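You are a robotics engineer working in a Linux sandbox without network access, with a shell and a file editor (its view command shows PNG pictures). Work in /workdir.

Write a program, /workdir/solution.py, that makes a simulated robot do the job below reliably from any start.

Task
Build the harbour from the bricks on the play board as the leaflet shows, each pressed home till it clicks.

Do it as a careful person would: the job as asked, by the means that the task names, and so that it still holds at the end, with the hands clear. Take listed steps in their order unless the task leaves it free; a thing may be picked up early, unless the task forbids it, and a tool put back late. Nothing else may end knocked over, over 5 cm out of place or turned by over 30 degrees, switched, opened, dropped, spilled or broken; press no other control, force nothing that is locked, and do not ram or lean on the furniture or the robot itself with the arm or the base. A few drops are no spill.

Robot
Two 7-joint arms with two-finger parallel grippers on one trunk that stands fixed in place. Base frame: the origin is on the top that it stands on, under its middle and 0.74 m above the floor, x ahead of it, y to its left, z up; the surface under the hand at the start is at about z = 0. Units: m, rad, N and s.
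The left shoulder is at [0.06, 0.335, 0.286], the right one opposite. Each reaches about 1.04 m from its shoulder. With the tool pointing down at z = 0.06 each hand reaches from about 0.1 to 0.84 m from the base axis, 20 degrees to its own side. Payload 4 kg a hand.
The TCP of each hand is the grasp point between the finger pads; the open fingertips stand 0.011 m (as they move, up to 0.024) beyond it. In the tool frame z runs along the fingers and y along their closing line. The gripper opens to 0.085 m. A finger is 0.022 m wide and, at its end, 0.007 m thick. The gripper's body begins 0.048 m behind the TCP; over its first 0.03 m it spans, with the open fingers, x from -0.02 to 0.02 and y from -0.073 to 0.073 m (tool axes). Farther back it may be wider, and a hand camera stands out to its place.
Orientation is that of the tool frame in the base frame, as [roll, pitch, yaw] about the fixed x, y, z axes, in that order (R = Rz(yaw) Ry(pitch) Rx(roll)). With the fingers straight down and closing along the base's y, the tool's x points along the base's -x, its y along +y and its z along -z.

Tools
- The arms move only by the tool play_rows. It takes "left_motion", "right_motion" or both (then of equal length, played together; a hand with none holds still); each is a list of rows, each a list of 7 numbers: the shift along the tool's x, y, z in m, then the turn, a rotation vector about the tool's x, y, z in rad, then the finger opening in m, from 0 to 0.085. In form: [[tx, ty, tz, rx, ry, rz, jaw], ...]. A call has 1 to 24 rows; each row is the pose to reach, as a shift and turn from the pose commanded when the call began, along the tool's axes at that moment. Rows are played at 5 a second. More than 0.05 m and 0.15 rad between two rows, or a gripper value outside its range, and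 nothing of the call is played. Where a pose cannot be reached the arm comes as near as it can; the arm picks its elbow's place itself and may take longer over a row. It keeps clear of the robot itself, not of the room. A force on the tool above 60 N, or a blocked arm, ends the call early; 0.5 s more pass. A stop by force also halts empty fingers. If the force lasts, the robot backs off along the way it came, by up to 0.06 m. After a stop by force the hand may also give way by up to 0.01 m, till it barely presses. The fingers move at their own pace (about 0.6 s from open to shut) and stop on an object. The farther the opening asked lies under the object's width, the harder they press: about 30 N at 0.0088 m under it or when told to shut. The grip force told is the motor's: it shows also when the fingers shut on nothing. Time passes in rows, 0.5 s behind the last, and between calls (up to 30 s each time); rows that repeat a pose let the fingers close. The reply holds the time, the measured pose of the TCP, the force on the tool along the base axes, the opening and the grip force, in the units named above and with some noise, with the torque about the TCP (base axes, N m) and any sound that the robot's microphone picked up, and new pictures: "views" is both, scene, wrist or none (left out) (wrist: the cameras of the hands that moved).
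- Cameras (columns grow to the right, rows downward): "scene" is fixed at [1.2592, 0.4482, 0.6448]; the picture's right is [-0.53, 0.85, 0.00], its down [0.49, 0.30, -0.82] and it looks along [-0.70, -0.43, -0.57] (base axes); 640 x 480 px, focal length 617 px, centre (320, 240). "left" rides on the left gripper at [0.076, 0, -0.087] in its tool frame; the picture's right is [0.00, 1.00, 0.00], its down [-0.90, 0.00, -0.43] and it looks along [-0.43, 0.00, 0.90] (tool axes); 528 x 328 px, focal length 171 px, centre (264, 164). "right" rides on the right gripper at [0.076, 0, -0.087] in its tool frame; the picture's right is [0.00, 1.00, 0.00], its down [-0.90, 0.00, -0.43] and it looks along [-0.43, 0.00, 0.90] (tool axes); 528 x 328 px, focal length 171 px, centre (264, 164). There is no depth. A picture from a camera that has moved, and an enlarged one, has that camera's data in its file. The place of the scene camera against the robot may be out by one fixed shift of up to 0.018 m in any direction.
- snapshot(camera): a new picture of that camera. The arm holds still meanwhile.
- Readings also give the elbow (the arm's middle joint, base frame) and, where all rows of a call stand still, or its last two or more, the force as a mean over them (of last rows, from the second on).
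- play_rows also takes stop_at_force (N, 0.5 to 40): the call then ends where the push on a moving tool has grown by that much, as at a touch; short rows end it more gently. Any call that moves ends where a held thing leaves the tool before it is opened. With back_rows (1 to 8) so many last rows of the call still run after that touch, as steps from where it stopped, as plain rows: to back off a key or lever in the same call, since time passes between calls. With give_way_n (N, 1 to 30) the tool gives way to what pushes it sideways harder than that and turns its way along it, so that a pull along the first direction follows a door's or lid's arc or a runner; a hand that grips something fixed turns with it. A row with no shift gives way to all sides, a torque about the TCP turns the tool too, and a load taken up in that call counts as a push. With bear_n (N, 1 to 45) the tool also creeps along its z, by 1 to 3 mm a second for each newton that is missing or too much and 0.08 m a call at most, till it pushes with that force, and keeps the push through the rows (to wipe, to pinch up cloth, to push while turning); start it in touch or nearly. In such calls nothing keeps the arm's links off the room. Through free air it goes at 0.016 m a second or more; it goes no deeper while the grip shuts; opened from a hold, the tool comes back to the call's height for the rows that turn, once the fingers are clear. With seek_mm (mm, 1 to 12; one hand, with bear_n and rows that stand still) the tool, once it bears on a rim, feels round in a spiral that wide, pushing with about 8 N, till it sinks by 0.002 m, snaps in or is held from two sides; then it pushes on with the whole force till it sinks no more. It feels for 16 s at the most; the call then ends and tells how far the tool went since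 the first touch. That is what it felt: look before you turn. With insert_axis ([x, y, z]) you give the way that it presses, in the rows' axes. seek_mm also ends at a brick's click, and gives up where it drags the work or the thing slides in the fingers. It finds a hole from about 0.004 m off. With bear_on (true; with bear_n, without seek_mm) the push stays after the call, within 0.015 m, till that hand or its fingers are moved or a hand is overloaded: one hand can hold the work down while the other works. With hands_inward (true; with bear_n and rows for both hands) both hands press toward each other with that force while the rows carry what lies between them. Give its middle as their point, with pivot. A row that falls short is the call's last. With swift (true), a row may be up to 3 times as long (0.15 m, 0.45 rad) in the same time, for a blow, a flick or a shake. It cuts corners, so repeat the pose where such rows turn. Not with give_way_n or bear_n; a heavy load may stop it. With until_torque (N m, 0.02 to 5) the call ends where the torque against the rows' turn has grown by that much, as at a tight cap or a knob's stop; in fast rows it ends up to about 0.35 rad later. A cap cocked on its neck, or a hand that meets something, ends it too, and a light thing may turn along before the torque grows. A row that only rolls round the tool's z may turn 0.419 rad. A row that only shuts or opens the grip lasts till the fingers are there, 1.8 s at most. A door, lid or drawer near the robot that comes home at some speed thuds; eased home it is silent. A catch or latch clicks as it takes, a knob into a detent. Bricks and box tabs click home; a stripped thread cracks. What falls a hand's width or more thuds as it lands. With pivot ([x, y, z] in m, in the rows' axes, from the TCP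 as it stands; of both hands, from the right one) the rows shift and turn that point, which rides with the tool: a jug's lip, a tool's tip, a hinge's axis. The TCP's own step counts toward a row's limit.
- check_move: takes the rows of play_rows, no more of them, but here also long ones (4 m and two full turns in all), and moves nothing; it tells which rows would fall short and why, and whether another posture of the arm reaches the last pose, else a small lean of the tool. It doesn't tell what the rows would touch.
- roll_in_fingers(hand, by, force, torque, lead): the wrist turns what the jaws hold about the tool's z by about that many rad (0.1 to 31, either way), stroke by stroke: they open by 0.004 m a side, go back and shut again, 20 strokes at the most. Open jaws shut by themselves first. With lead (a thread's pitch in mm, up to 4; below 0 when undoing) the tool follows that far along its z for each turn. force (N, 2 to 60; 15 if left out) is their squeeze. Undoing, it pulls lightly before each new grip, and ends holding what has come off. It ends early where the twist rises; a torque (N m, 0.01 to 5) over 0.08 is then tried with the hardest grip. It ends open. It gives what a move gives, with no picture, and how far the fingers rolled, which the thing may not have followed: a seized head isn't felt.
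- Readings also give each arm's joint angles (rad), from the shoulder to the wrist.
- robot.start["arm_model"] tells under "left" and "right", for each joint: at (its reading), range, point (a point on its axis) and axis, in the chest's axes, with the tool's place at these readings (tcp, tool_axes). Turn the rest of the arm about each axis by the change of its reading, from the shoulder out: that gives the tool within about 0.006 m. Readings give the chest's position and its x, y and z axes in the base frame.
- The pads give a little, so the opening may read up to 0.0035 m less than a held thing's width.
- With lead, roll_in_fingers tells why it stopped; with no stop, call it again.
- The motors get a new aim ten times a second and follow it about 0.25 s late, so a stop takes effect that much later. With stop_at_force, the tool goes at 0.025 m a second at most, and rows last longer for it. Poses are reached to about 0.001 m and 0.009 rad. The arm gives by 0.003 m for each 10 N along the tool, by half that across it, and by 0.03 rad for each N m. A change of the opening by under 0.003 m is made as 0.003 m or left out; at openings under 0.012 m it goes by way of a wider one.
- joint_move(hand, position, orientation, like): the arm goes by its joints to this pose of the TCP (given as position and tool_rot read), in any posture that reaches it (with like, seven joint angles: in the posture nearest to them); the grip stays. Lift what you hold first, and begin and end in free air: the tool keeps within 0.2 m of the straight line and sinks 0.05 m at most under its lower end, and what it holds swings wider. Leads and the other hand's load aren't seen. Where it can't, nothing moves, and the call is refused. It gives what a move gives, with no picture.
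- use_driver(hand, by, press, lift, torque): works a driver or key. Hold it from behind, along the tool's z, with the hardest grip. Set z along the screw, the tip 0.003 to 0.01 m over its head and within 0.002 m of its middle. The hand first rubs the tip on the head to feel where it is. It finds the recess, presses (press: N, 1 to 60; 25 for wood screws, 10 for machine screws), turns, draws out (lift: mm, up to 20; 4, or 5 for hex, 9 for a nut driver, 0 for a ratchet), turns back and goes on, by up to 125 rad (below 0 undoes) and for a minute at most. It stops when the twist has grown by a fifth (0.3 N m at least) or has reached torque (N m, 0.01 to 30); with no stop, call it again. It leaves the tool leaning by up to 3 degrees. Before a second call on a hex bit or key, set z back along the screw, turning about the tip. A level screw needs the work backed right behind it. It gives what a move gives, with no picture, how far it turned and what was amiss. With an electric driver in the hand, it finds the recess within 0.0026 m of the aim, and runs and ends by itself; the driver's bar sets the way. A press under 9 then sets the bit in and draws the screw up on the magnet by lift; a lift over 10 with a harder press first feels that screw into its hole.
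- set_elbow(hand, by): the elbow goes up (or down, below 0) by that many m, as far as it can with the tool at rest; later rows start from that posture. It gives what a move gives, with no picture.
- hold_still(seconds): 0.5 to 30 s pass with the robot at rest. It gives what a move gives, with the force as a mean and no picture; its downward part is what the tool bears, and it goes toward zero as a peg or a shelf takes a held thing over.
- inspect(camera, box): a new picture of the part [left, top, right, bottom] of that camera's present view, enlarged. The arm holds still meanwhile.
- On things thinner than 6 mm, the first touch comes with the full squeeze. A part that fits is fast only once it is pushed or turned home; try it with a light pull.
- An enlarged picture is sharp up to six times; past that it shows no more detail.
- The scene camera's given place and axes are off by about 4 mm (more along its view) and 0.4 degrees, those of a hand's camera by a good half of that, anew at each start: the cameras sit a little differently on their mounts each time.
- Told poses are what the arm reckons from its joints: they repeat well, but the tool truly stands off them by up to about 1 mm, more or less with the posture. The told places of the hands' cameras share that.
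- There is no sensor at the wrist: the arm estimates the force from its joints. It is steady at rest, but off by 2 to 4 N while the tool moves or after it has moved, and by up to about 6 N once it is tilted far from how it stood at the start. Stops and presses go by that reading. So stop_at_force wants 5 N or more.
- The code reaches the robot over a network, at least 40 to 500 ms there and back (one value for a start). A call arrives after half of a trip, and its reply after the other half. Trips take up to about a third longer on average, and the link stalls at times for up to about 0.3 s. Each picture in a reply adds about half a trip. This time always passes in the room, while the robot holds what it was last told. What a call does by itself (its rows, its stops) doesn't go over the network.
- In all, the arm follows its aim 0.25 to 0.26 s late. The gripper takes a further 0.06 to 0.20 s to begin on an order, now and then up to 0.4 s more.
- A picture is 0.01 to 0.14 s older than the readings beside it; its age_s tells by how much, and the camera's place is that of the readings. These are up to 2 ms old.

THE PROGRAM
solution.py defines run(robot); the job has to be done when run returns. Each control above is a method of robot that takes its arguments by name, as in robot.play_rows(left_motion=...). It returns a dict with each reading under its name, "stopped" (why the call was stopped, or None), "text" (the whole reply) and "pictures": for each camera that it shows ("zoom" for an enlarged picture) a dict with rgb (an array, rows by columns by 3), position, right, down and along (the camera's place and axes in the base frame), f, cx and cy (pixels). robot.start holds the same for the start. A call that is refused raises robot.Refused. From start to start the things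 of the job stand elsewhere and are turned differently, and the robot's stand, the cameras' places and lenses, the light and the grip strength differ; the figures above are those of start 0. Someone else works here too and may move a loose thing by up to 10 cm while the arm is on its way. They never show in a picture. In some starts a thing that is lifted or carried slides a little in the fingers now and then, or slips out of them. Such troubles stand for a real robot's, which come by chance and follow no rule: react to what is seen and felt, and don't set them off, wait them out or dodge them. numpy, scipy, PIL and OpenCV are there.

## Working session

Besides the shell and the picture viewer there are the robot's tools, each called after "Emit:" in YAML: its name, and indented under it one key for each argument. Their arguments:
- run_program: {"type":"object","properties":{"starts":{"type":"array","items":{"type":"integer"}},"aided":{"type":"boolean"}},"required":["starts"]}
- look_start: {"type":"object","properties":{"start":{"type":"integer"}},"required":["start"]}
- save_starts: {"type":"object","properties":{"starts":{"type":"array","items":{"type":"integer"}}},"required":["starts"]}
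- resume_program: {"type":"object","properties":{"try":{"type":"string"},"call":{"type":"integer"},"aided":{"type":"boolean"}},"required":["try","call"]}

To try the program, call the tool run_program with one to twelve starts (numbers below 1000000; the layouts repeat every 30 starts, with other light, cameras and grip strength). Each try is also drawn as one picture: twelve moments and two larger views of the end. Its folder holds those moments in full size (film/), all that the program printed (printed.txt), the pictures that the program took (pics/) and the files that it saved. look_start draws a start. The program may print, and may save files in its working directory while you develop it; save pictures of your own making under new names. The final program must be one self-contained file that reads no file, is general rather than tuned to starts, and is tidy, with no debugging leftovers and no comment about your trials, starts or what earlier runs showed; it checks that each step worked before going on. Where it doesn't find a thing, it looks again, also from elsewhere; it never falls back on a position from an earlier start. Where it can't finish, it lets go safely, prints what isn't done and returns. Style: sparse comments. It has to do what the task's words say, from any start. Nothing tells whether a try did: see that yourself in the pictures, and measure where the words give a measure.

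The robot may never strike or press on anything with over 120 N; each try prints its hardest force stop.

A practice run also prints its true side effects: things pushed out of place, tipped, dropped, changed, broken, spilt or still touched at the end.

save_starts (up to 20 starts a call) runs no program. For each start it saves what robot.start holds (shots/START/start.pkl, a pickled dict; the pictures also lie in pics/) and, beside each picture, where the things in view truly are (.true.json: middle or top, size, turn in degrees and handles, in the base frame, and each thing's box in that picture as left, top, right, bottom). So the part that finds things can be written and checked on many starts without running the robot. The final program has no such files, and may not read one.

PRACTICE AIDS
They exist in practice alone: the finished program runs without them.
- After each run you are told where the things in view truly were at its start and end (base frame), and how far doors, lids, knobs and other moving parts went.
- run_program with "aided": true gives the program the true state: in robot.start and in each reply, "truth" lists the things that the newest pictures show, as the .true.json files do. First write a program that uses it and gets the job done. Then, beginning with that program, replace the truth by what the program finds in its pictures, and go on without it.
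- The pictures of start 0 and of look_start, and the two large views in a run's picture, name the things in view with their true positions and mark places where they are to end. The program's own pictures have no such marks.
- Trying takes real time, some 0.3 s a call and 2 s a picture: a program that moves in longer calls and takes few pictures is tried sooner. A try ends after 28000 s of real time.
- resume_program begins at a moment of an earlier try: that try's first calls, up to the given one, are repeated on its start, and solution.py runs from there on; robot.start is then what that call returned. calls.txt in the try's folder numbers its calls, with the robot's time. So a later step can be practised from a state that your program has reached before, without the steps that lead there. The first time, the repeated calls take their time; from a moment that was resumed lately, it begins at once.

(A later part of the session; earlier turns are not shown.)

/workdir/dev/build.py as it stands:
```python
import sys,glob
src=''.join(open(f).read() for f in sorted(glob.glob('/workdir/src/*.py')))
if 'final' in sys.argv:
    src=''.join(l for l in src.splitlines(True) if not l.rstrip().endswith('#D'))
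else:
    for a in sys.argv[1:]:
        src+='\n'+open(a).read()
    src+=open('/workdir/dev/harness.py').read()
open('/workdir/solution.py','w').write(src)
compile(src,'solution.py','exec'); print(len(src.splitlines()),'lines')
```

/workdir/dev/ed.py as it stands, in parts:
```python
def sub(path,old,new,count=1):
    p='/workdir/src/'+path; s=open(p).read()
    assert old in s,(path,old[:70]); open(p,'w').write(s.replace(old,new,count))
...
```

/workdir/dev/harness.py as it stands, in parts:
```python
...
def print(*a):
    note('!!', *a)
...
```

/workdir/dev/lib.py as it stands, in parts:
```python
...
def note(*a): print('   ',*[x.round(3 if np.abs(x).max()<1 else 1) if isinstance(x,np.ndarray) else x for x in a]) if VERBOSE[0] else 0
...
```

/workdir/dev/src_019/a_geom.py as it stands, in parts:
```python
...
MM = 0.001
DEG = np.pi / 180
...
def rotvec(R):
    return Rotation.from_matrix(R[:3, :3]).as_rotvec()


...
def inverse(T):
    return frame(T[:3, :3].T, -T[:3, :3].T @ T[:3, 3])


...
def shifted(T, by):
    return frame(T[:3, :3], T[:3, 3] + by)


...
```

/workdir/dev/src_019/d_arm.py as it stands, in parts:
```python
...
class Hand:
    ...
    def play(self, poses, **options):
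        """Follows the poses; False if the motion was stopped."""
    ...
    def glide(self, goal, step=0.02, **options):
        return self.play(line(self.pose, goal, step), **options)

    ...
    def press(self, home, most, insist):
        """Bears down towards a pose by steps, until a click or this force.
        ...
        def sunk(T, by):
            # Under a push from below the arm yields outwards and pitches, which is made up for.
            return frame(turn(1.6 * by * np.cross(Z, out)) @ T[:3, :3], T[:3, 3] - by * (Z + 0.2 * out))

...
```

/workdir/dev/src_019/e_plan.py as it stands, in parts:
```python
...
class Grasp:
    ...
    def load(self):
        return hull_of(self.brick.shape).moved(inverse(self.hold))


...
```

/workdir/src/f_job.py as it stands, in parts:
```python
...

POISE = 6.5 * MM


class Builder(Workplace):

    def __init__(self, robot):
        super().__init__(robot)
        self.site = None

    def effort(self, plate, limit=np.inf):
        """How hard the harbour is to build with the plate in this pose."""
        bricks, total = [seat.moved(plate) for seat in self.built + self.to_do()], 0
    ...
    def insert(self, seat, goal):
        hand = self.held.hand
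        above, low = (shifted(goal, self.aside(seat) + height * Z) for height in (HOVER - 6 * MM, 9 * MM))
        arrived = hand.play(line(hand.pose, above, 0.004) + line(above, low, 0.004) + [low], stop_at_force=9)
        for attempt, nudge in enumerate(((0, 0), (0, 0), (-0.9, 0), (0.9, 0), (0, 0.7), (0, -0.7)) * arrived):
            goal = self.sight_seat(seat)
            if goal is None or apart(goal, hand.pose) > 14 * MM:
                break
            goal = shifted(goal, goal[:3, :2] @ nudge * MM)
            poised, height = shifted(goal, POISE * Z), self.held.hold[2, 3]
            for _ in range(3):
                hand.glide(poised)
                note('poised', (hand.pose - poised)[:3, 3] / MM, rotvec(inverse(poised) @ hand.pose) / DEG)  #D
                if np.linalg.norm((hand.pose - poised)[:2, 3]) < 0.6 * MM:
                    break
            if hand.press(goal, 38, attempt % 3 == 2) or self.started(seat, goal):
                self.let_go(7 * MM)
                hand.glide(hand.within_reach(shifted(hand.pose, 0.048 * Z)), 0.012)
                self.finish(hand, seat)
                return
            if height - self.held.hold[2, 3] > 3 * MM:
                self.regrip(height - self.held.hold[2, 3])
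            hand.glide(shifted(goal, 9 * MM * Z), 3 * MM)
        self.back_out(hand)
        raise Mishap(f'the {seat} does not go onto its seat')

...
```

```bash
cd /workdir; cat src/d_arm.py; sed -n 330,440p src/f_job.py
```

```text
# ---------------------------------------------------------------- the arms

UPPER_ARM, FOREARM = 0.4208, 0.3143
NEAREST, FARTHEST = 0.265, 0.722
ROW_TURN = 0.14
UPRIGHT = [0.0, -0.1, 0.0, 1.8, 0.0, 1.5, 0.0]


def tool_yaw(T):
    return np.arctan2(T[1, 0] + T[0, 1], T[0, 0] - T[1, 1])


def lean(T):
    return np.pi - tilt(T)


def apart(A, B):
    """How far two poses differ, with a degree counted as a millimetre."""
    error = inverse(A) @ B
    return max(np.linalg.norm(error[:3, 3]), np.linalg.norm(rotvec(error)) / DEG * MM)


def backed(T, by):
    return shifted(T, -by * T[:3, 2])


def line(start, goal, step):
    """Poses from start to goal, no farther apart than a row may be."""
    way, spin = goal[:3, 3] - start[:3, 3], rotvec(inverse(start) @ goal)
    count = max(1, int(np.ceil(max(np.linalg.norm(way) / step, np.linalg.norm(spin) / ROW_TURN))))
    return [frame(start[:3, :3] @ turn(t * spin), start[:3, 3] + t * way) for t in np.arange(1, count + 1) / count]


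class Mishap(Exception):
    """A step did not work out."""


class Link:
    """The robot's controls; counts the bricks that were heard to click home, less those that popped off again."""

    def __init__(self, robot):
        self.robot, self.start, self.snapped = robot, robot.start, 0

    def call(self, control, **arguments):
        try:
            reply = getattr(self.robot, control)(**arguments)
        except self.robot.Refused as refusal:
            raise Mishap(f'{control} was refused ({refusal})') from refusal
        heard = str(reply.get('heard'))
        self.snapped += heard.count('click') - heard.count('pop')
        return reply


class Hand:
    """One arm with its gripper and its camera."""

    def __init__(self, link, name):
        self.link, self.name = link, name
        self.read(link.start)
        arm = link.start['arm_model'][name]
        self.shoulder = np.array([*arm['point'][0][:2], arm['point'][1][2]]) + link.start['chest position']
        self.sense = -np.sign(np.dot(arm['axis'][6], self.pose[:3, 2]))
        self.rest, self.shunned = self.drawn_in(0), []
        self.lens = View.of(link.start['pictures'][name])
        self.mount = inverse(self.pose) @ self.lens.pose
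        self.correction, self.gain = np.eye(4), np.ones(3)
        self.jaw = WIDE_OPEN

    def read(self, reply):
        def reading(key):
            return np.array(reply[f'{self.name}_{key}'], float)

        self.pose = frame(Rotation.from_euler('xyz', reading('tool_rot')).as_matrix(), reading('position'))
        self.force, self.opening = reading('contact_force'), float(reading('opening'))
        self.joints = reading('joint angles')

    def drawn_in(self, outward):
        """The tool's pose close to the shoulder, with the arm swung out to its own side by this angle."""
        R = pointing_down(outward * np.sign(self.shoulder[1]))
        return frame(R, self.shoulder * (1, 1, 0) + R @ (0.23, 0, -0.36))

    def wrist(self, T):
        return T[:3, 3] - WRIST * T[:3, 2] - self.shoulder

    def posture(self, T):
        """The wrist's distance from the shoulder, its bend and its twist, with the elbow up."""
        wrist = self.wrist(T)
        along, reach = unit(wrist), np.linalg.norm(wrist)
        span = np.clip(reach, 0.12, 0.734)
        foot = (UPPER_ARM ** 2 - FOREARM ** 2 + span ** 2) / (2 * span)
        rise = np.sqrt(UPPER_ARM ** 2 - foot ** 2) * unit(Z - along[2] * along)
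        forearm = unit((span - foot) * along - rise) @ T[:3, :3]
        return reach, np.arccos(forearm[2]), np.arctan2(forearm[1], forearm[0])

    def strain(self, T):
        """Near zero for an easy pose, more for one like those that have failed, infinite for one out of reach."""
        reach, bend, twist = self.posture(T)
        if not (NEAREST < reach < FARTHEST and 0.25 + 0.3 * lean(T) < bend < 1.95 and abs(twist) < 2.5):
            return np.inf
        failures = sum(np.linalg.norm((T - P)[:3, 3]) < 0.1 and np.linalg.norm((T - P)[:3, :3]) < 0.85
                       for P in self.shunned)
        stretch = max(0, reach - 0.68, 0.32 - reach) / 0.035
        return (twist / 2.5) ** 4 + stretch ** 2 + 6 * max(0, 0.5 - bend) + 7 * failures

    def within_reach(self, T, farthest=FARTHEST + 0.006):
        wrist = self.wrist(T)
        out = np.linalg.norm(wrist[:2])
        low, high = np.sqrt(np.maximum(np.array([NEAREST, farthest]) ** 2 - wrist[2] ** 2, 0.2 ** 2))
        return shifted(T, (np.clip(out, low, high) - out) * unit(wrist * (1, 1, 0)))

    def spin_to(self, goal):
        """The turn about the vertical that leads to the goal without passing the wrist's stop."""
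        here, there = (np.arctan2(*self.wrist(T)[1::-1]) for T in (self.pose, goal))
        about = self.posture(goal)[2] - self.sense * self.joints[6] + wrap(there - here)
        return about + wrap(tool_yaw(goal) - tool_yaw(self.pose) - about)

    def play(self, poses, **options):
        """Follows the poses; False if the motion was stopped."""
        base = self.pose
        for part in np.array_split(np.array(poses), -(-len(poses) // 21)):
            rows = [[*map(float, T[:3, 3]), *map(float, rotvec(T)), float(self.jaw)] for T in inverse(base) @ part]
            reply = self.link.call('play_rows', **{f'{self.name}_motion': rows}, **options)
            self.read(reply)
            if reply['stopped']:
                note('stopped', self.name, reply['stopped'], self.force)  #D
                return False
            base = part[-1]
        return True

    def follow(self, poses):
        """Follows a route; where the tool leans, by short parts between which the elbow is kept up."""
        if max(map(lean, poses)) < 25 * DEG:
            return self.play(poses)
        for start in range(0, len(poses), 6):
            if not self.play(line(self.pose, poses[start], 0.045) + poses[start + 1:start + 6]):
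                return False
            if self.wound_up:
                self.raise_elbow()
        return True

    def glide(self, goal, step=0.02, **options):
        return self.play(line(self.pose, goal, step), **options)

    def set_jaw(self, opening):
        self.jaw = opening
        self.play([self.pose])

    @property
    def wound_up(self):
        return abs(self.joints[2]) > 0.6

    def raise_elbow(self):
        before = self.joints  #D
        self.read(self.link.call('set_elbow', hand=self.name, by=0.3))
        note('elbow', self.name, before, self.joints)  #D

    def swing(self, T, like):
        angles = Rotation.from_matrix(T[:3, :3]).as_euler('xyz')
        self.read(self.link.call('joint_move', hand=self.name, position=T[:3, 3].tolist(), orientation=angles.tolist(),
                                 like=list(map(float, like))))

    def unwind(self):
        """Goes to the rest pose by the joints, with the elbow upright again."""
        if self.pose[2, 3] < 0.3:
            self.glide(self.within_reach(shifted(self.pose, (0.34 - self.pose[2, 3]) * Z)))
        with suppress(Mishap):
            return self.swing(self.rest, UPRIGHT)
        self.raise_elbow()
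        if self.joints[5] < 0:
            # A wrist that is bent the wrong way has to pass through its straight position.
            ahead = self.drawn_in(0)
            straight = ahead @ frame(None, -WRIST * Z) @ frame(turn(1.4 * Y)) @ frame(None, WRIST * Z)
            self.swing(straight, UPRIGHT[:5] + [0, 0])
            self.swing(ahead, UPRIGHT)
        note('unwound', self.name, self.joints, apart(self.pose, self.rest) / MM)  #D

    def press(self, home, most, insist):
        """Bears down towards a pose by steps, until a click or this force.

        After a click a light push stays on, so that the opening fingers do not prise the brick off.
        """
        idle, snapped = self.force, self.link.snapped
        out = unit(self.wrist(home) * (1, 1, 0))

        def sunk(T, by):
            # Under a push from below the arm yields outwards and pitches, which is made up for.
            return frame(turn(1.6 * by * np.cross(Z, out)) @ T[:3, :3], T[:3, 3] - by * (Z + 0.2 * out))

        touch = shifted(home, 3 * MM * Z)
        aim = sunk(touch, 7 * MM)
        self.play(line(self.pose, touch, 2 * MM) + line(touch, aim, 2 * MM))
        depth = aim[2, 3]
        for _ in range(7):
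            force, off = self.force - idle, (self.pose - home)[:3, 3]
            note('press', off / MM, force, rotvec(self.pose @ inverse(home)) @ np.c_[out, np.cross(Z, out)] / DEG, self.link.snapped - snapped)  #D
            perched = off[2] > 4.3 * MM and not insist
            if self.link.snapped > snapped or force[2] > most - 2 or off[2] < -3 * MM or perched:
                break
            give = np.clip((self.pose[2, 3] - depth) / max(force[2], 5), 0.3 * MM, 0.7 * MM)
            by, side = give * min(8, most - force[2]), force * (1, 1, 0)
            ease = 0.15 * MM * max(0, np.linalg.norm(side) - 2.5) * unit(side) - 0.4 * off * (1, 1, 0)
            depth -= by
            self.glide(shifted(sunk(self.pose, by), ease), 3 * MM)
        clicked = self.link.snapped > snapped
        self.glide(sunk(self.pose, min(0, depth - self.pose[2, 3] + 4 * MM * clicked)), 6 * MM)
        return clicked

    def fingers(self):
        return [solid.moved(self.pose) for solid in fingers(round(self.opening / MM)) + [PALM]]

    def picture(self, point=None, radius=None):
        """The camera's whole view, or an enlarged one that shows a ball round the point."""
        size = self.lens.size
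        if point is None:
            left, top, zoom = 0, 0, 1
        else:
            camera = View(self.lens.rgb, self.pose @ self.mount, self.lens.f, self.lens.centre)
            pixels = camera.project(point + radius * circle(8))
            low, high = pixels.min(0), pixels.max(0)
            zoom = np.clip((size / (high - low)).min(), 1, 6)
            left, top = np.clip((low + high - size / zoom) / 2, 0, size - size / zoom).astype(int)
        if zoom < 1.15:
            picture = self.link.call('snapshot', camera=self.name)['pictures'][self.name]
        else:
            width, height = (size / zoom).astype(int)
            corners = [int(v) for v in (left, top, left + width, top + height)]
            picture = self.link.call('inspect', camera=self.name, box=corners)['pictures']['zoom']
        view = View.of(picture)
        return View(view.rgb, self.pose @ self.correction @ self.mount, view.f, view.centre)

    def calibrate(self):
        """Finds how the camera truly sits from where it sees the open pads; False if they are not seen clearly."""
        view, marks = self.picture(apply(self.pose, (11 * MM, 0, -8 * MM)), 50 * MM), pad_marks()
        matcher = Matcher(view, np.zeros_like(view.usable), 28)
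        tries = [matcher.best(marks, shifted(self.pose, depth * view.pose[:3, 2]))[1]
                 for depth in np.arange(-12, 12.1, 0.8) * MM]
        fit = max((refine([view], marks, T, spread(0.01, 0.003), (3, 2, 2, 1.5, 1.5, 1.5), anchor=self.pose)
                   for T in tries), key=lambda f: f.evidence)
        if fit.support > 0.6:
            self.correction = inverse(fit.pose) @ self.pose @ self.correction
        note('calibrated', self.name, round(fit.support, 2), self.correction[:3, 3] / MM, rotvec(self.correction) / MM)  #D
        return fit.support > 0.75

    def trim(self, too_high):
        """Corrects the camera's place along its view, where it shows a known height wrongly."""
        excess = too_high - np.clip(too_high, -MM, MM)
        self.correction = shifted(self.correction, 0.4 * excess * self.mount[:3, 2])
        hand.glide(shifted(T, -9.5 * MM * Z), 1.5 * MM, stop_at_force=8)
        note('drag', hand.pose[:3, 3], hand.force)  #D
        hand.glide(shifted(hand.pose, shift), 8 * MM)
        hand.glide(shifted(hand.pose, 0.03 * Z))
        self.plate = goal

    def standoff(self, hand, T, by, body):
        """A pose some way back from T, along the tool if there is room for that."""
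        space = self.spaces()[hand]
        ways = [hand.within_reach(P) for way in (by, 0.04) for P in (backed(T, way), shifted(T, way * Z))]
        return max(ways, key=lambda P: min(space.gaps(body, P)[1][0], 5 * MM) - 4 * MM * (hand.strain(P) == np.inf))

    def take(self, grasp):
        """Picks a brick up; False if things are not as they were, so that it has to be planned for anew."""
        hand, brick, body = grasp.hand, grasp.brick, hand_body(grasp.opening)
        planned, others, self.last_seen = brick.pose, set(self.loose), brick.centre
        self.bring(hand, self.standoff(hand, grasp.tool, 0.085, body), grasp.opening)
        self.study(self.look(hand, brick.centre, 0.07))
        if brick not in self.loose:
            self.letdowns.append(brick.centre)
            hand.shunned.append(grasp.tool)
            self.scan(hand, brick.centre, 0.14)
            return False
        room = self.spaces([brick])[hand].crowding(body, grasp.tool)
        if apart(brick.pose, planned) > 8 * MM or room == np.inf or grasp.cost > 5 and others - set(self.loose):
            return False
        self.travel(hand, self.standoff(hand, grasp.tool, 0.04, body))
        view, blockers = self.look(hand, brick.centre, brick.model.radius + 0.015), self.blockers(brick)
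        fit = settle(view, brick.shape, brick.pose, self.board, blockers)
        note('close', brick, round(fit.support, 2), round(fit.share, 2), (fit.pose - brick.pose)[:3, 3] / MM, f't{tilt(fit.pose) / DEG:.0f}')  #D
        self.letdowns.append(brick.centre)
        hand.shunned.append(grasp.tool)
        if fit.support < 0.45 or colour_of(view, brick.shape, fit.pose, blockers)[0] != brick.colour:
            self.loose.remove(brick)
            return False
        brick.pose = fit.pose
        if brick.shape == 'plate':
            # The pads ride up over so thin a brick unless they reach right down beside it.
            grasp.hold = backed(grasp.hold, -1.5 * MM)
        above = backed(grasp.tool, 0.028)
        arrived = hand.play(line(hand.pose, above, 0.005) + line(above, grasp.tool, 0.005), stop_at_force=9)
        if not arrived and apart(hand.pose, grasp.tool) > 3 * MM:
            hand.glide(above)
            raise Mishap(f'a finger met something beside the {brick}')
        note('at grasp', (inverse(grasp.tool) @ hand.pose)[:3, 3] / MM, hand.force)  #D
        hand.set_jaw(0.0)
        self.loose.remove(brick)
        self.held = grasp
        note('gripped', round(hand.opening / MM, 1), round(grasp.width / MM, 1), hand.force)  #D
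        if not grasp.secure:
            raise Mishap(f'the fingers did not close on the {brick}')
        if not hand.glide(hand.within_reach(shifted(backed(hand.pose, 0.015), 0.02 * Z)), 0.012):
            raise Mishap(f'the {brick} was not lifted')
        self.check_hold(self.look(hand, apply(hand.pose @ inverse(grasp.hold), brick.model.centre), 0.045))
        self.letdowns.pop()
        hand.shunned.pop()
        return True

    def check_hold(self, view):
        grasp = self.held
        hand = grasp.hand
        if not grasp.secure:
            raise Mishap(f'the {grasp.brick} has slipped out')
        fit = fit_held(view, grasp.brick.shape, hand.pose, grasp.hold, hand.fingers())
        change = grasp.hold @ inverse(hand.pose) @ fit.pose  #D
        note('held', round(fit.support, 2), change[:3, 3] / MM, rotvec(change) / DEG)  #D
        if fit.support < 0.45:
            self.set_down()
            raise Mishap(f'the {grasp.brick} is not seen in the fingers')
        grasp.hold = inverse(fit.pose) @ hand.pose

    def let_go(self, extra):
        hand = self.held.hand
        hand.set_jaw(min(hand.opening + extra, WIDE_OPEN))
        self.held = None

    def set_down(self, seat=None, keep_off=()):
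        """Puts the held brick on a free part of the board."""
        grasp = self.held
        hand, brick = grasp.hand, grasp.brick
        for _ in range(3):
            rest = plan_rest(grasp, seat, self.spaces(), self.board, keep_off)
            if rest is None:
                raise Mishap(f'there is no room to put the {brick} down')
            T, brick.pose = rest
            self.travel(hand, hand.within_reach(shifted(T, 0.05 * Z)))
            view = self.look(hand, brick.centre, 0.07)
            self.study(view)
            if self.spaces()[hand].gaps(hand_body(grasp.width, grasp.load), T)[0][0] > 3 * MM:
                break
        if hand.glide(shifted(T, 8 * MM * Z), 0.01):
            hand.glide(shifted(T, -0.5 * MM * Z), 2 * MM, stop_at_force=6)
        if apart(hand.pose, T) > 12 * MM:
            hand.shunned.append(T)
            raise Mishap(f'the {brick} was not put down')
        note('set down', brick, brick.centre, hand.force)  #D
        self.let_go(10 * MM)
        self.loose.append(brick)
        hand.glide(hand.within_reach(backed(hand.pose, 0.045)), 0.012)

    def clear_away(self, brick, keep_off):
        grasp = plan_grasp(brick, None, self.spaces([brick])) if brick in self.loose else None
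        if grasp and self.take(grasp):
            self.set_down(None, keep_off)
        return grasp is not None

    def sight_seat(self, seat):
        """Measures the held brick and the harbour in one picture; gives the tool's pose with the brick home."""
        point = apply(self.plate, seat.centre)
        view = self.look(self.held.hand, point + 12 * MM * Z, 0.055)
        self.check_hold(view)
```

```bash
cd /workdir; cat > dev/poise.py <<'E'
import sys,glob,re,numpy as np
rows=[];pairs=[]
def vec(s): return np.array([float(x) for x in s.split()])
for pat in sys.argv[1:]:
  for d in sorted(glob.glob('runs/'+pat)):
    seq=[];press=[]
    def flush():
        if seq and press:
            rows.append((d,len(seq),np.linalg.norm(seq[-1][:2]),np.linalg.norm(press[0][0][:2]),press[-1][1]>0,len(press)))
            for a,b in zip(seq,seq[1:]): pairs.append((a[:2],b[:2]))
    for l in open(d+'/log.txt'):
        m=re.match(r'\[\d+ \d+\] (\w+)',l)
        if not m: continue
        k=m.group(1); v=re.findall(r'\[([^\]]*)\]',l)[1:]
        if k=='poised':
            if press: flush(); seq=[];press=[]
            seq.append(vec(v[0]))
        elif k=='press': press.append((vec(v[0]),int(l.split()[-1])))
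        else: flush(); seq=[];press=[]
n=np.array([r[1] for r in rows]);e=np.array([r[2] for r in rows]);p=np.array([r[3] for r in rows]);c=np.array([r[4] for r in rows])
print(len(rows),'attempts, click',c.mean().round(3))
for k in (1,2,3): print('poises',k,(n==k).sum(),'click',c[n==k].mean().round(3))
for lo,hi in ((0,.2),(.2,.4),(.4,.6),(.6,.8),(.8,3)):
    m=(e>=lo)&(e<hi); m2=(p>=lo)&(p<hi); print(lo,hi,'| poise err',m.sum(),c[m].mean().round(3),'| first-press err',m2.sum(),c[m2].mean().round(3))
a=np.array([x for x,_ in pairs]);b=np.array([y for _,y in pairs])
print('pairs',len(a),'slope next/prev',((a*b).sum()/(a*a).sum()).round(2),'rms',np.sqrt((a*a).sum(1).mean()).round(2),np.sqrt((b*b).sum(1).mean()).round(2))
print(np.histogram((a*b).sum(1)/(a*a).sum(1),np.arange(-2,1.6,.25)))
E
python3 dev/poise.py '017_*' '018_*' '019_*' '023_*'; python3 - <<'E'
import pickle,numpy as np
np.set_printoptions(precision=4,suppress=True,linewidth=200)
s,c=pickle.load(open('runs/023_start107/calls.pkl','rb'))
for i in list(range(476,484))+list(range(522,529)):
    n,k,r=c[i]
    print(i+1,n,np.array(k.get('right_motion',[[0]*7])[-1][:6])*1000,len(k.get('right_motion',[])),r.get('right_position'),r.get('right_joint angles'))
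print(c[480][2]['text'])
E
```

```text
848 attempts, click 0.903
poises 1 546 click 0.925
poises 2 122 click 0.844
poises 3 180 click 0.878
0 0.2 | poise err 120 0.9 | first-press err 89 0.933
0.2 0.4 | poise err 274 0.927 | first-press err 235 0.953
0.4 0.6 | poise err 352 0.889 | first-press err 249 0.956
0.6 0.8 | poise err 56 0.893 | first-press err 149 0.94
0.8 3 | poise err 46 0.891 | first-press err 126 0.643
pairs 482 slope next/prev -0.5 rms 0.85 0.71
(array([  1,   6,  18,  45,  78, 110, 101,  63,  18,  13,  16,   8,   4,
         0]), array([-2.  , -1.75, -1.5 , -1.25, -1.  , -0.75, -0.5 , -0.25,  0.  ,
        0.25,  0.5 ,  0.75,  1.  ,  1.25,  1.5 ]))
477 inspect [0 0 0 0 0 0] 0 None None
478 play_rows [-1.1476  0.1355 26.7745 -3.9479  4.9844 -2.7138] 9 [0.5169, 0.044, 0.1459] [0.602, 0.798, -0.175, 1.197, 0.148, 1.141, -0.073]
479 inspect [0 0 0 0 0 0] 0 None None
480 play_rows [-0.4497 -0.3427  3.1394  4.5899 -4.4992 -4.0026] 1 [0.5165, 0.0432, 0.1421] [0.595, 0.806, -0.18, 1.192, 0.145, 1.148, -0.058]
481 play_rows [ 0.4428 -0.6488 -0.6475 -4.524   6.4483  5.059 ] 1 [0.5161, 0.0449, 0.1436] [0.604, 0.799, -0.175, 1.203, 0.148, 1.134, -0.075]
482 play_rows [-0.3899  0.8856  0.8534  4.5879 -3.4992 -3.9943] 1 [0.5168, 0.0432, 0.1423] [0.595, 0.806, -0.178, 1.192, 0.143, 1.147, -0.065]
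483 play_rows [-1.2848 -0.8976 10.0379 -4.1503 -6.7137 -3.9878] 6 [0.5165, 0.045, 0.14] [0.6, 0.806, -0.178, 1.201, 0.148, 1.131, -0.063]
484 play_rows [-1.5035  0.2071  5.5796  0.2938 -8.955  -0.0546] 2 [0.5166, 0.045, 0.1395] [0.597, 0.806, -0.18, 1.203, 0.147, 1.129, -0.059]
523 play_rows [ 1.2687  0.3615 26.5782 -2.9257  8.4888 -0.9214] 9 [0.5164, 0.0414, 0.1451] [0.571, 0.805, -0.225, 1.194, 0.18, 1.154, -0.073]
524 inspect [0 0 0 0 0 0] 0 None None
525 play_rows [-0.4162 -0.3253  2.2134  6.5966 -3.3969 -1.2309] 1 [0.5166, 0.0415, 0.1431] [0.564, 0.808, -0.229, 1.194, 0.175, 1.15, -0.068]
526 play_rows [-0.6136 -0.3745  0.216  -2.5899 -1.4026 -1.2239] 1 [0.5149, 0.0412, 0.1434] [0.565, 0.805, -0.229, 1.201, 0.175, 1.147, -0.07]
527 play_rows [ 0.8519  0.5344  0.5229 -2.5887 -3.4025 -1.2153] 1 [0.5167, 0.0415, 0.142] [0.567, 0.815, -0.227, 1.182, 0.175, 1.164, -0.068]
528 play_rows [-2.066  -0.4726  9.6241 -0.0691 -3.589  -1.2171] 6 [0.5156, 0.0415, 0.1389] [0.572, 0.81, -0.223, 1.206, 0.182, 1.138, -0.077]
529 play_rows [-1.1152  0.046   5.5904  0.3977 -8.9511 -0.0286] 2 [0.5157, 0.0414, 0.1361] [0.569, 0.82, -0.227, 1.196, 0.178, 1.147, -0.068]
clock: 637.7
left_position: [0.2919, 0.33, 0.3616]
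left_tool_rot: [-3.142, 0.011, -0.005]
left_contact_force: [1.2, -1.5, -0.5]
left_ft_torque: [0.31, 0.04, -0.15]
left_opening: 0.0451
left_finger_force: 0.0
left_joint angles: [0.553, -0.223, 0.421, 1.859, 0.091, 1.497, -0.143]
left_elbow: [-0.014, 0.3831, 0.697]
right_position: [0.5161, 0.0449, 0.1436]
right_tool_rot: [3.131, -0.017, 0.712]
right_contact_force: [-0.5, -1.0, 0.4]
right_ft_torque: [0.12, -0.05, -0.02]
right_opening: 0.0315
right_finger_force: 43.0
right_joint angles: [0.604, 0.799, -0.175, 1.203, 0.148, 1.134, -0.075]
right_elbow: [0.311, -0.164, 0.5801]
right joints allow a turn about the tool's z of: [3.665, -3.665]
chest position: [-0.0, 0.0002, 0.2857]
chest axes: [[1.0, 0.0, 0.0], [0.0, 1.0, 0.0], [0.0, 0.0, 1.0]]
stops so far: 1
```

```bash
cd /workdir; export OMP_NUM_THREADS=1; cat > dev/resid.py <<'E'
import sys,glob,pickle,re,numpy as np
from scipy.spatial.transform import Rotation as Rt
np.set_printoptions(precision=2,suppress=True,linewidth=200)
def pose(r,h):
    T=np.eye(4);T[:3,:3]=Rt.from_euler('xyz',r[h+'_tool_rot']).as_matrix();T[:3,3]=r[h+'_position'];return T
def row(x):
    T=np.eye(4);T[:3,:3]=Rt.from_rotvec(x[3:6]).as_matrix();T[:3,3]=x[:3];return T
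out=[]
for pat in sys.argv[1:]:
  for d in sorted(glob.glob('runs/'+pat)):
    s,c=pickle.load(open(d+'/calls.pkl','rb'))
    tags={}
    for l in open(d+'/log.txt'):
        m=re.match(r'\[(\d+) \d+\] (\w+)',l)
        if m: tags.setdefault(int(m.group(1)),[]).append((m.group(2),l))
    C={h:pose(s,h) for h in('left','right')}
    for i,(n,k,r) in enumerate(c,1):
        if 'refused' in r: continue
        if n in('joint_move',): C[k['hand']]=pose(r,k['hand'])
        if n!='play_rows': continue
        h='left' if 'left_motion' in k else 'right'
        M=pose(r,h); prev=C[h]
        C[h]=M if r['stopped'] else C[h]@row(k[h+'_motion'][-1])
        res=np.r_[(M-C[h])[:3,3]*1e3,Rt.from_matrix(M[:3,:3]@C[h][:3,:3].T).as_rotvec()*57.3]
        out.append(dict(d=d,i=i,h=h,res=res,step=(C[h]-prev)[:3,3]*1e3,tag=[t for t,_ in tags.get(i,[])],nxt=tags.get(i+1,[]),M=M,rows=len(k[h+'_motion']),q=r[h+'_joint angles'],F=r[h+'_contact_force'],stopped=r['stopped'],opts=[x for x in k if 'motion' not in x]))
pickle.dump(out,open('/tmp/resid.pkl','wb'))
for o in out[:1]: print(o['d'])
n=0
for j,o in enumerate(out):
    if 'poised' in o['tag'] and 'poised' not in out[j-1]['tag']:
        n+=1
        if n<7:
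            for p in out[j-2:j+5]: print(p['i'],p['h'][0],p['tag'],p['rows'],'step',p['step'],'res',p['res'],p['opts'])
            print()
E
python3 dev/resid.py '023_*' '019_*' '018_*'
```

```text
runs/023_start100
60 l [] 16 step [ -46.35 -185.8     8.25] res [ 0.23  1.16 -1.52  0.18  0.27  0.55] []
63 l [] 10 step [  0.35   0.34 -29.  ] res [ 0.08  0.71 -1.32  0.09  0.17  0.33] ['stop_at_force']
65 l ['poised'] 1 step [-0.23  0.31 -2.91] res [ 0.11  1.1  -1.82  0.08  0.37  0.2 ] []
66 l ['press'] 6 step [ -1.03   0.52 -10.01] res [ 0.74 -0.42  5.69 -0.46 -0.04  0.07] []
67 l ['press'] 2 step [-0.71  1.02 -5.59] res [ 1.64 -1.64 11.09 -0.51 -0.12  0.07] []
68 l ['press'] 2 step [-0.82  1.19 -5.59] res [ 2.46 -2.93 13.77 -0.62 -0.63  0.06] []
69 l [] 2 step [ 1.88 -1.64 11.57] res [ 0.48 -1.18  2.21 -0.04  0.23  0.06] []

81 l [] 14 step [-159.34 -308.28    7.01] res [ 0.26  1.22 -1.93 -0.02  0.56  0.4 ] []
84 l [] 9 step [  1.21   2.23 -27.53] res [-0.35  1.08 -1.1  -0.05  0.38  0.41] ['stop_at_force']
86 l ['poised'] 1 step [-0.14 -2.97 -3.03] res [-0.41  0.56 -1.37 -0.05  0.11  0.31] []
87 l ['press'] 6 step [ -1.05   1.36 -10.23] res [ 0.64 -0.3   5.95 -0.22  0.15  0.33] []
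88 l ['press'] 2 step [-0.73  0.58 -4.47] res [ 1.47 -0.98 10.23 -0.29 -0.24  0.33] []
89 l ['press'] 2 step [-0.98  0.72 -4.7 ] res [ 2.55 -1.31 12.23 -0.56 -0.13  0.34] []
90 l ['press'] 2 step [-0.9   0.55 -5.18] res [ 3.25 -1.96 17.   -0.6  -0.74  0.33] []

119 r [] 14 step [ 61.56 377.72   5.03] res [-0.83  2.36  0.19  0.44 -0.04  0.03] []
122 r [] 9 step [ -1.46   3.17 -25.26] res [-0.77  1.09 -0.15  0.24  0.05 -0.01] ['stop_at_force']
124 r ['poised'] 1 step [-0.36 -2.85 -2.44] res [-1.1   1.33 -0.31  0.25  0.01 -0.28] []
125 r ['press'] 6 step [ -0.72  -1.2  -10.35] res [ 0.62  2.33  7.34  0.39 -0.23 -0.08] []
126 r ['press'] 2 step [-1.14 -0.79 -5.59] res [ 1.95  3.32 12.63  0.43 -0.28 -0.14] []
127 r ['press'] 2 step [-1.22 -0.87 -5.59] res [ 2.97  4.29 15.02  0.77 -0.78 -0.2 ] []
128 r [] 2 step [ 1.87  1.64 11.31] res [ 0.6   2.25  3.71  0.09 -0.11 -0.2 ] []

140 r [] 7 step [ 80.37 151.33  26.12] res [-0.3   0.33  0.96  0.16  0.21  0.05] []
143 r [] 9 step [  0.15   0.57 -27.22] res [ 0.05  0.47  0.68 -0.14  0.19  0.01] ['stop_at_force']
145 r ['poised'] 1 step [-0.31  0.13 -1.93] res [ 0.25  0.34 -0.09 -0.28  0.19 -0.01] []
146 r ['press'] 6 step [-1.39 -0.53 -9.73] res [ 0.65  1.66  7.64  0.02 -0.36 -0.03] []
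147 r ['press'] 2 step [-0.69 -0.83 -5.6 ] res [ 1.54  2.49 13.14  0.39 -0.69 -0.09] []
148 r ['press'] 2 step [-0.86 -0.88 -5.47] res [ 2.6   3.58 18.4   0.75 -0.89  0.03] []
149 r ['press'] 2 step [-0.97 -0.99 -5.24] res [ 3.76  4.77 17.94  0.69 -0.74  0.03] []

163 r [] 7 step [ 82.   124.8   26.72] res [-2.03  0.91 -0.31  0.19  0.16 -0.04] []
166 r [] 9 step [  0.88   2.27 -27.17] res [-0.91  0.84 -0.13  0.29  0.08  0.09] ['stop_at_force']
168 r ['poised'] 1 step [-0.33 -2.38 -2.35] res [-0.98  0.62  0.01 -0.01  0.29 -0.04] []
169 r ['press'] 6 step [ -1.01  -0.58 -10.66] res [ 0.03  1.9   7.27  0.07 -0.31 -0.05] []
170 r ['press'] 2 step [-0.86 -0.81 -4.83] res [ 0.98  2.7  11.71  0.55 -0.5  -0.05] []
171 r ['press'] 2 step [-0.92 -0.85 -4.86] res [ 1.9   3.65 13.66  0.52 -0.7  -0.16] []
172 r [] 2 step [1.68 1.22 9.64] res [ 0.02  2.33  4.03  0.06 -0.09 -0.16] []

185 l [] 6 step [  49.23 -135.28   27.55] res [ 0.08  1.43 -0.95  0.1   0.31  0.  ] []
188 l [] 9 step [  0.12  -0.34 -27.13] res [-0.94  1.47 -0.52 -0.04  0.23  0.14] ['stop_at_force']
190 l ['poised'] 1 step [ 0.33  0.15 -2.73] res [-0.27  1.73 -0.69  0.11  0.4   0.16] []
191 l ['poised'] 1 step [-0.68 -0.25  0.16] res [-0.59  1.38  0.05  0.27  0.57  0.06] []
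192 l ['press'] 7 step [ -0.79   0.97 -11.25] res [ 0.01  0.61  4.2   0.03 -0.04  0.03] []
193 l ['press'] 2 step [-0.65  0.53 -4.87] res [ 0.75  0.08  8.56 -0.3  -0.07  0.03] []
194 l [] 1 step [ 0.79 -0.46  4.5 ] res [ 0.06  0.54  4.07 -0.21  0.33  0.03] []
```

```bash
cd /workdir; export OMP_NUM_THREADS=1; cat > dev/resid2.py <<'E'
import pickle,re,numpy as np
np.set_printoptions(precision=2,suppress=True,linewidth=200)
out=pickle.load(open('/tmp/resid.pkl','rb'))
def vec(s): return np.array([float(x) for x in s.split()])
seqs=[]
for j,o in enumerate(out):
    if 'poised' in o['tag'] and 'poised' not in out[j-1]['tag'] and out[j-1]['opts'] and not out[j-1]['stopped']:
        k=j
        while 'poised' in out[k]['tag']: k+=1
        seqs.append((out[j-2],out[j-1],out[j:k],out[k]))
print(len(seqs))
rms=lambda a:np.sqrt((np.array(a)**2).mean(0))
print('low-hover',rms([l['res']-h['res'] for h,l,p,_ in seqs]),np.mean([l['res']-h['res'] for h,l,p,_ in seqs],0))
print('p1-low',rms([p[0]['res']-l['res'] for h,l,p,_ in seqs]),np.mean([p[0]['res']-l['res'] for h,l,p,_ in seqs],0))
print('p1-hover',rms([p[0]['res']-h['res'] for h,l,p,_ in seqs]))
print('p1-mean(low,hover)',rms([p[0]['res']-(h['res']+l['res'])/2 for h,l,p,_ in seqs]))
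two=[s for s in seqs if len(s[2])>1]
print('n2',len(two),'p2-p1',rms([p[1]['res']-p[0]['res'] for h,l,p,_ in two]),'p2-low',rms([p[1]['res']-l['res'] for h,l,p,_ in two]),'p2-mean(low,p1)',rms([p[1]['res']-(l['res']+p[0]['res'])/2 for h,l,p,_ in two]),'p2-mean3',rms([p[1]['res']-(h['res']+l['res']+p[0]['res'])/3 for h,l,p,_ in two]))
# is the scatter real? plate shift between the two pictures against the residual change
a=[];b=[]
for h,l,p,_ in seqs:
    for t,line in l['nxt']:
        if t=='plate':
            v=vec(re.findall(r'\[([^\]]*)\]',line)[1]); a.append(v); b.append((l['res']-h['res'])[:3])
a=np.array(a);b=np.array(b)
print('plate shift rms',rms(a),'median abs',np.median(abs(a),0),'corr of lengths',np.corrcoef(np.linalg.norm(a[:,:2],axis=1),np.linalg.norm(b[:,:2],axis=1))[0,1],'z corr',np.corrcoef(a[:,2],b[:,2])[0,1])
# first press, light contact
for name,f in (('last',lambda h,l,p:p[-1]['res']),('mean low+poises',lambda h,l,p:np.mean([x['res'] for x in [l]+p],0)),('mean all',lambda h,l,p:np.mean([x['res'] for x in [h,l]+p],0))):
    e=[]
    for h,l,p,q in seqs:
        if 'press' in q['tag']:
            o=q['M'][:2,3]-np.array([0.06,0.335*(1 if q['h']=='l' or q['h']=='left' else -1)]); o/=np.linalg.norm(o)
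            d=(q['res']-f(h,l,p))[:2]; e.append([d@o,d@[-o[1],o[0]]])
    e=np.array(e); print(name,'radial,tangential mean',e.mean(0),'sd',e.std(0))
E
python3 dev/resid2.py
```

```text
580
low-hover [0.43 0.49 0.46 0.18 0.17 0.2 ] [ 0.01 -0.02 -0.12 -0.    0.01  0.02]
p1-low [0.41 0.44 0.46 0.2  0.19 0.18] [ 0.03  0.    0.1   0.    0.01 -0.01]
p1-hover [0.47 0.51 0.49 0.21 0.21 0.22]
p1-mean(low,hover) [0.39 0.41 0.41 0.18 0.18 0.18]
n2 214 p2-p1 [0.49 0.49 0.5  0.2  0.19 0.2 ] p2-low [0.46 0.48 0.49 0.21 0.22 0.22] p2-mean(low,p1) [0.38 0.37 0.45 0.18 0.18 0.19] p2-mean3 [0.35 0.37 0.44 0.17 0.17 0.17]
plate shift rms [0.38 0.38 0.39] median abs [0.23 0.23 0.26] corr of lengths 0.25879881228185797 z corr 0.5948786920635334
last radial,tangential mean [1.68 0.02] sd [0.36 0.37]
mean low+poises radial,tangential mean [1.7  0.02] sd [0.31 0.33]
mean all radial,tangential mean [1.69 0.02] sd [0.3  0.33]
```

```bash
cd /workdir; export OMP_NUM_THREADS=1; cat >> dev/resid2.py <<'E'
print('---')
from collections import defaultdict
by=defaultdict(list)
for h,l,p,_ in seqs:
    for t,line in l['nxt']:
        if t=='plate' and float(line.split()[3])>0.7:
            yaw=np.arctan2(l['M'][1,0],l['M'][0,0])
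            by[l['d']].append((vec(re.findall(r'\[([^\]]*)\]',line)[1]),(l['res']-h['res']),yaw))
A=[];B=[];G=[]
for d,v in by.items():
    yaw=np.angle(np.mean([np.exp(4j*y) for *_,y in v]))/4
    a=np.array([x[0] for x in v]);b=np.array([x[1] for x in v])
    c=[]
    for k in range(4):
        z=(a[:,0]+1j*a[:,1])*np.exp(1j*(yaw+k*np.pi/2)); c.append(((z.real*b[:,0]+z.imag*b[:,1]).sum(),z))
    g,z=max(c,key=lambda x:x[0]); G.append(g/(b[:,:2]**2).sum())
    A.append(np.c_[z.real,z.imag,a[:,2]]);B.append(b)
A=np.vstack(A);B=np.vstack(B)
print('per-run gain',np.array(G))
for i in range(3): print('xyz'[i],'slope',(A[:,i]@B[:,i]/(B[:,i]@B[:,i])).round(2),'corr',np.corrcoef(A[:,i],B[:,i])[0,1].round(2),'left over',np.std(A[:,i]-B[:,i]*(A[:,i]@B[:,i]/(B[:,i]@B[:,i]))).round(2))
q=np.array([o['q'] for o in out[:4000] if o['h']=='left'])
for j in range(7):
    u=np.unique(np.round(q[:,j],3)); print(j,np.unique(np.round(np.diff(u),3),return_counts=True)[1][:4],end='; ')
E
python3 dev/resid2.py | sed -n '/---/,$p'
```

```text
---
per-run gain [0.71 0.5  0.5  0.54 0.26 0.47 0.33 0.4  0.53 0.32 0.49 0.42 0.57 0.46 0.56 0.66 0.42 0.58 0.32 0.48 0.28 0.5  0.55 0.67 0.27 0.54 0.25 0.42 0.34 0.39]
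x slope 0.4 corr 0.5 left over 0.3
y slope 0.5 corr 0.6 left over 0.32
z slope 0.52 corr 0.6 left over 0.31
0 [138 398  46  45]; 1 [112 332  22  21]; 2 [132 372  36  41]; 3 [155 472  60  52]; 4 [120 352  32  34]; 5 [132 378  22  24]; 6 [162 461  72  73]; 
```

```bash
cd /workdir; cp -r src dev/src_023; cat dev/ed.py; cat > dev/e29.py <<'E'
from ed import *
sub('d_arm.py', """        touch = shifted(home, 3 * MM * Z)
        aim = sunk(touch, 7 * MM)
        self.play(line(self.pose, touch, 2 * MM) + line(touch, aim, 2 * MM))
""", """        poised, touch = shifted(home, 6.5 * MM * Z), shifted(home, 3 * MM * Z)
        aim = sunk(touch, 7 * MM)
        # One call for the whole way: the readings are too coarse to correct by.
        self.play(line(self.pose, poised, 3 * MM) + [poised] * 2
                  + line(poised, touch, 2 * MM) + line(touch, aim, 2 * MM))
""")
sub('f_job.py', """            goal = shifted(goal, goal[:3, :2] @ nudge * MM)
            poised, height = shifted(goal, POISE * Z), self.held.hold[2, 3]
            for _ in range(3):
                hand.glide(poised)
                note('poised', (hand.pose - poised)[:3, 3] / MM, rotvec(inverse(poised) @ hand.pose) / DEG)  #D
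                if np.linalg.norm((hand.pose - poised)[:2, 3]) < 0.6 * MM:
                    break
""", """            goal, height = shifted(goal, goal[:3, :2] @ nudge * MM), self.held.hold[2, 3]
            note('poised', (hand.pose - goal)[:3, 3] / MM, rotvec(inverse(goal) @ hand.pose) / DEG)  #D
""")
sub('f_job.py', """POISE = 6.5 * MM


class Builder""", """class Builder""")
E
cd dev; python3 e29.py; cd ..; diff -r src dev/src_023; grep -n POISE src/*.py; python3 dev/attempts.py '023_*' | tail -30
```

```text
def sub(path,old,new,count=1):
    p='/workdir/src/'+path; s=open(p).read()
    assert old in s,(path,old[:70]); open(p,'w').write(s.replace(old,new,count))
def span(path,first,after,new):
    p='/workdir/src/'+path; s=open(p).read()
    a=s.index(first); b=s.index(after,a+1) if after else len(s)
    open(p,'w').write(s[:a]+new+s[b:])
diff -r src/d_arm.py dev/src_023/d_arm.py
191c191
<         poised, touch = shifted(home, 6.5 * MM * Z), shifted(home, 3 * MM * Z)
---
>         touch = shifted(home, 3 * MM * Z)
193,195c193
<         # One call for the whole way: the readings are too coarse to correct by.
<         self.play(line(self.pose, poised, 3 * MM) + [poised] * 2
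<                   + line(poised, touch, 2 * MM) + line(touch, aim, 2 * MM))
---
>         self.play(line(self.pose, touch, 2 * MM) + line(touch, aim, 2 * MM))
diff -r src/f_job.py dev/src_023/f_job.py
255a256,258
> POISE = 6.5 * MM
> 
> 
474,475c477,483
<             goal, height = shifted(goal, goal[:3, :2] @ nudge * MM), self.held.hold[2, 3]
<             note('poised', (hand.pose - goal)[:3, 3] / MM, rotvec(inverse(goal) @ hand.pose) / DEG)  #D
---
>             goal = shifted(goal, goal[:3, :2] @ nudge * MM)
>             poised, height = shifted(goal, POISE * Z), self.held.hold[2, 3]
>             for _ in range(3):
>                 hand.glide(poised)
>                 note('poised', (hand.pose - poised)[:3, 3] / MM, rotvec(inverse(poised) @ hand.pose) / DEG)  #D
>                 if np.linalg.norm((hand.pose - poised)[:2, 3]) < 0.6 * MM:
>                     break
023_start103 16 orange 2x6  4.6>4.6@11 nc 3.2>-0.0@27C
023_start104 9 green slope  4.7>4.7@13 nc !! 3.0>-0.4@28C
023_start104 11 black slope 4.8>4.8@13 nc 4.6>4.6@12 nc 4.8>2.0@38 nc(-2.5 0.2 4.4) 3.3>0.5@29C
023_start105 9 green slope  4.5>4.5@13 nc 1.0>-1.8@36 nc(-6.0 -2.6 -5.0) T -0.5>-1.9@22C
023_start106 9 green slope  5.2>5.2@19 nc -0.3>-3.4@9 nc(-1.3 -2.3 -2.6) POP T -1.1>-1.2@14C
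023_start107 4 red 2x4 4 4.1>3.8@36 nc(0.1 0.1 3.5) T 2.9>2.8@44 1.8>1.8@0 T 2.4>-0.6@18C
023_start107 9 green slope  4.8>4.8@12 nc !! 2.9>0.3@19C
023_start107 12 black slope 4.5>4.5@9 nc -0.4>-3.5@13C
023_start107 15 red plate 1 3.8>-1.9@37 nc(0.1 0.5 3.6) !! 2.5>-0.3@13C
023_start108 10 green slope 4.5>4.5@13 nc 3.2>0.6@14C
023_start108 12 black slope 4.8>4.8@12 nc(0.3 0.2 5.1) 3.1>0.3@21C
023_start110 15 red plate 1 3.9>-2.2@36 nc(-1.5 -0.5 4.3) 0.9>-0.4@15C
023_start111 11 black slope 3.9>3.8@37 nc -1.4>-4.2@14 nc(-0.1 0.0 -0.2) T -1.0>-1.5@43C
[((1, 0), 215), ((1, 1), 12), ((2, 0), 8), ((2, 1), 3), ((2, 2), 1), ((4, 0), 1)]
```

```bash
cd /workdir; cat dev/attempts.py; for p in '017_*' '018_*' '019_*' '023_*'; do python3 dev/attempts.py "$p" | grep start; done > /tmp/att.txt; awk '{print $2,$3,$4}' /tmp/att.txt | sort -n | uniq -c; grep slope /tmp/att.txt | cut -c1-170
```

```text
import sys,glob,re,collections
cnt=collections.Counter(); shown=0
for run in sorted(r for a in sys.argv[1:] for r in glob.glob(f'runs/{a}/log.txt')):
    seq=[]; cur=None; intamp=False
    for l in open(run):
        w=l.split('] ',1)[-1].strip()
        nums=lambda s:[float(x) for x in re.findall(r'-?\d+\.?\d*(?:e-?\d+)?',s)]
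        if w.startswith('press'):
            v=nums(w)
            if cur is None: cur=[v[2],v[5],v[2],v[-1]]; seq.append(cur)
            cur[1]=max(cur[1],v[5]); cur[2]=v[2]; cur[3]=v[-1]
            continue
        cur=None
        if w.startswith('tamp'): seq.append('T')
        elif w.startswith('no click'): seq.append('nc'+(''if 'None' in w else '(%.1f %.1f %.1f)'%tuple(nums(w))))
        elif w.startswith('!!') and 'seat' in w: seq.append('!!')
        elif 'SOUND' in w and 'pop' in w: seq.append('POP')
        elif w.startswith('=== built') or w.startswith('!! Stopped'):
            n=sum(isinstance(s,list) for s in seq)-seq.count('T'); cnt[n,seq.count('T')]+=1
            if n>1: print(run[5:-8],w[10:24],' '.join(s if isinstance(s,str) else f"{s[0]:.1f}>{s[2]:.1f}@{s[1]:.0f}{'C'*int(s[3]>0)}" for s in seq))
            seq=[]
print(sorted(cnt.items()))
      1 : no white
      2 2 grey 2x4
      2 4 red 2x4
      3 5 yellow 2x4
      2 7 red 2x4
      6 9 green slope
      2 10 green slope
      2 11 black slope
      5 12 black slope
      2 15 red plate
      1 16 orange 2x6
      2 18 white 2x2
      1 19 white slope
017_start41 10 green slope 4.7>4.7@10 nc 2.6>-0.2@18C
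017_start41 12 black slope 4.5>4.5@12 nc 2.7>-0.4@13C
017_start59 9 green slope  5.5>5.5@16 nc 0.9>0.1@24C
018_start10 9 green slope  6.2>6.2@16 nc 2.2>-1.0@22C
018_start10 19 white slope 4.5>4.5@11 nc 2.1>0.1@10C
019_start37 12 black slope 4.6>4.6@16 nc 2.0>-0.7@35C
019_start54 12 black slope 4.4>4.4@11 nc 3.9>1.2@36 nc(0.1 -0.0 3.0) T 1.8>-1.6@18C
023_start104 9 green slope  4.7>4.7@13 nc !! 3.0>-0.4@28C
023_start104 11 black slope 4.8>4.8@13 nc 4.6>4.6@12 nc 4.8>2.0@38 nc(-2.5 0.2 4.4) 3.3>0.5@29C
023_start105 9 green slope  4.5>4.5@13 nc 1.0>-1.8@36 nc(-6.0 -2.6 -5.0) T -0.5>-1.9@22C
023_start106 9 green slope  5.2>5.2@19 nc -0.3>-3.4@9 nc(-1.3 -2.3 -2.6) POP T -1.1>-1.2@14C
023_start107 9 green slope  4.8>4.8@12 nc !! 2.9>0.3@19C
023_start107 12 black slope 4.5>4.5@9 nc -0.4>-3.5@13C
023_start108 10 green slope 4.5>4.5@13 nc 3.2>0.6@14C
023_start108 12 black slope 4.8>4.8@12 nc(0.3 0.2 5.1) 3.1>0.3@21C
023_start111 11 black slope 3.9>3.8@37 nc -1.4>-4.2@14 nc(-0.1 0.0 -0.2) T -1.0>-1.5@43C
```

```bash
cd /workdir; python3 dev/build.py
```

```text
2389 lines
```

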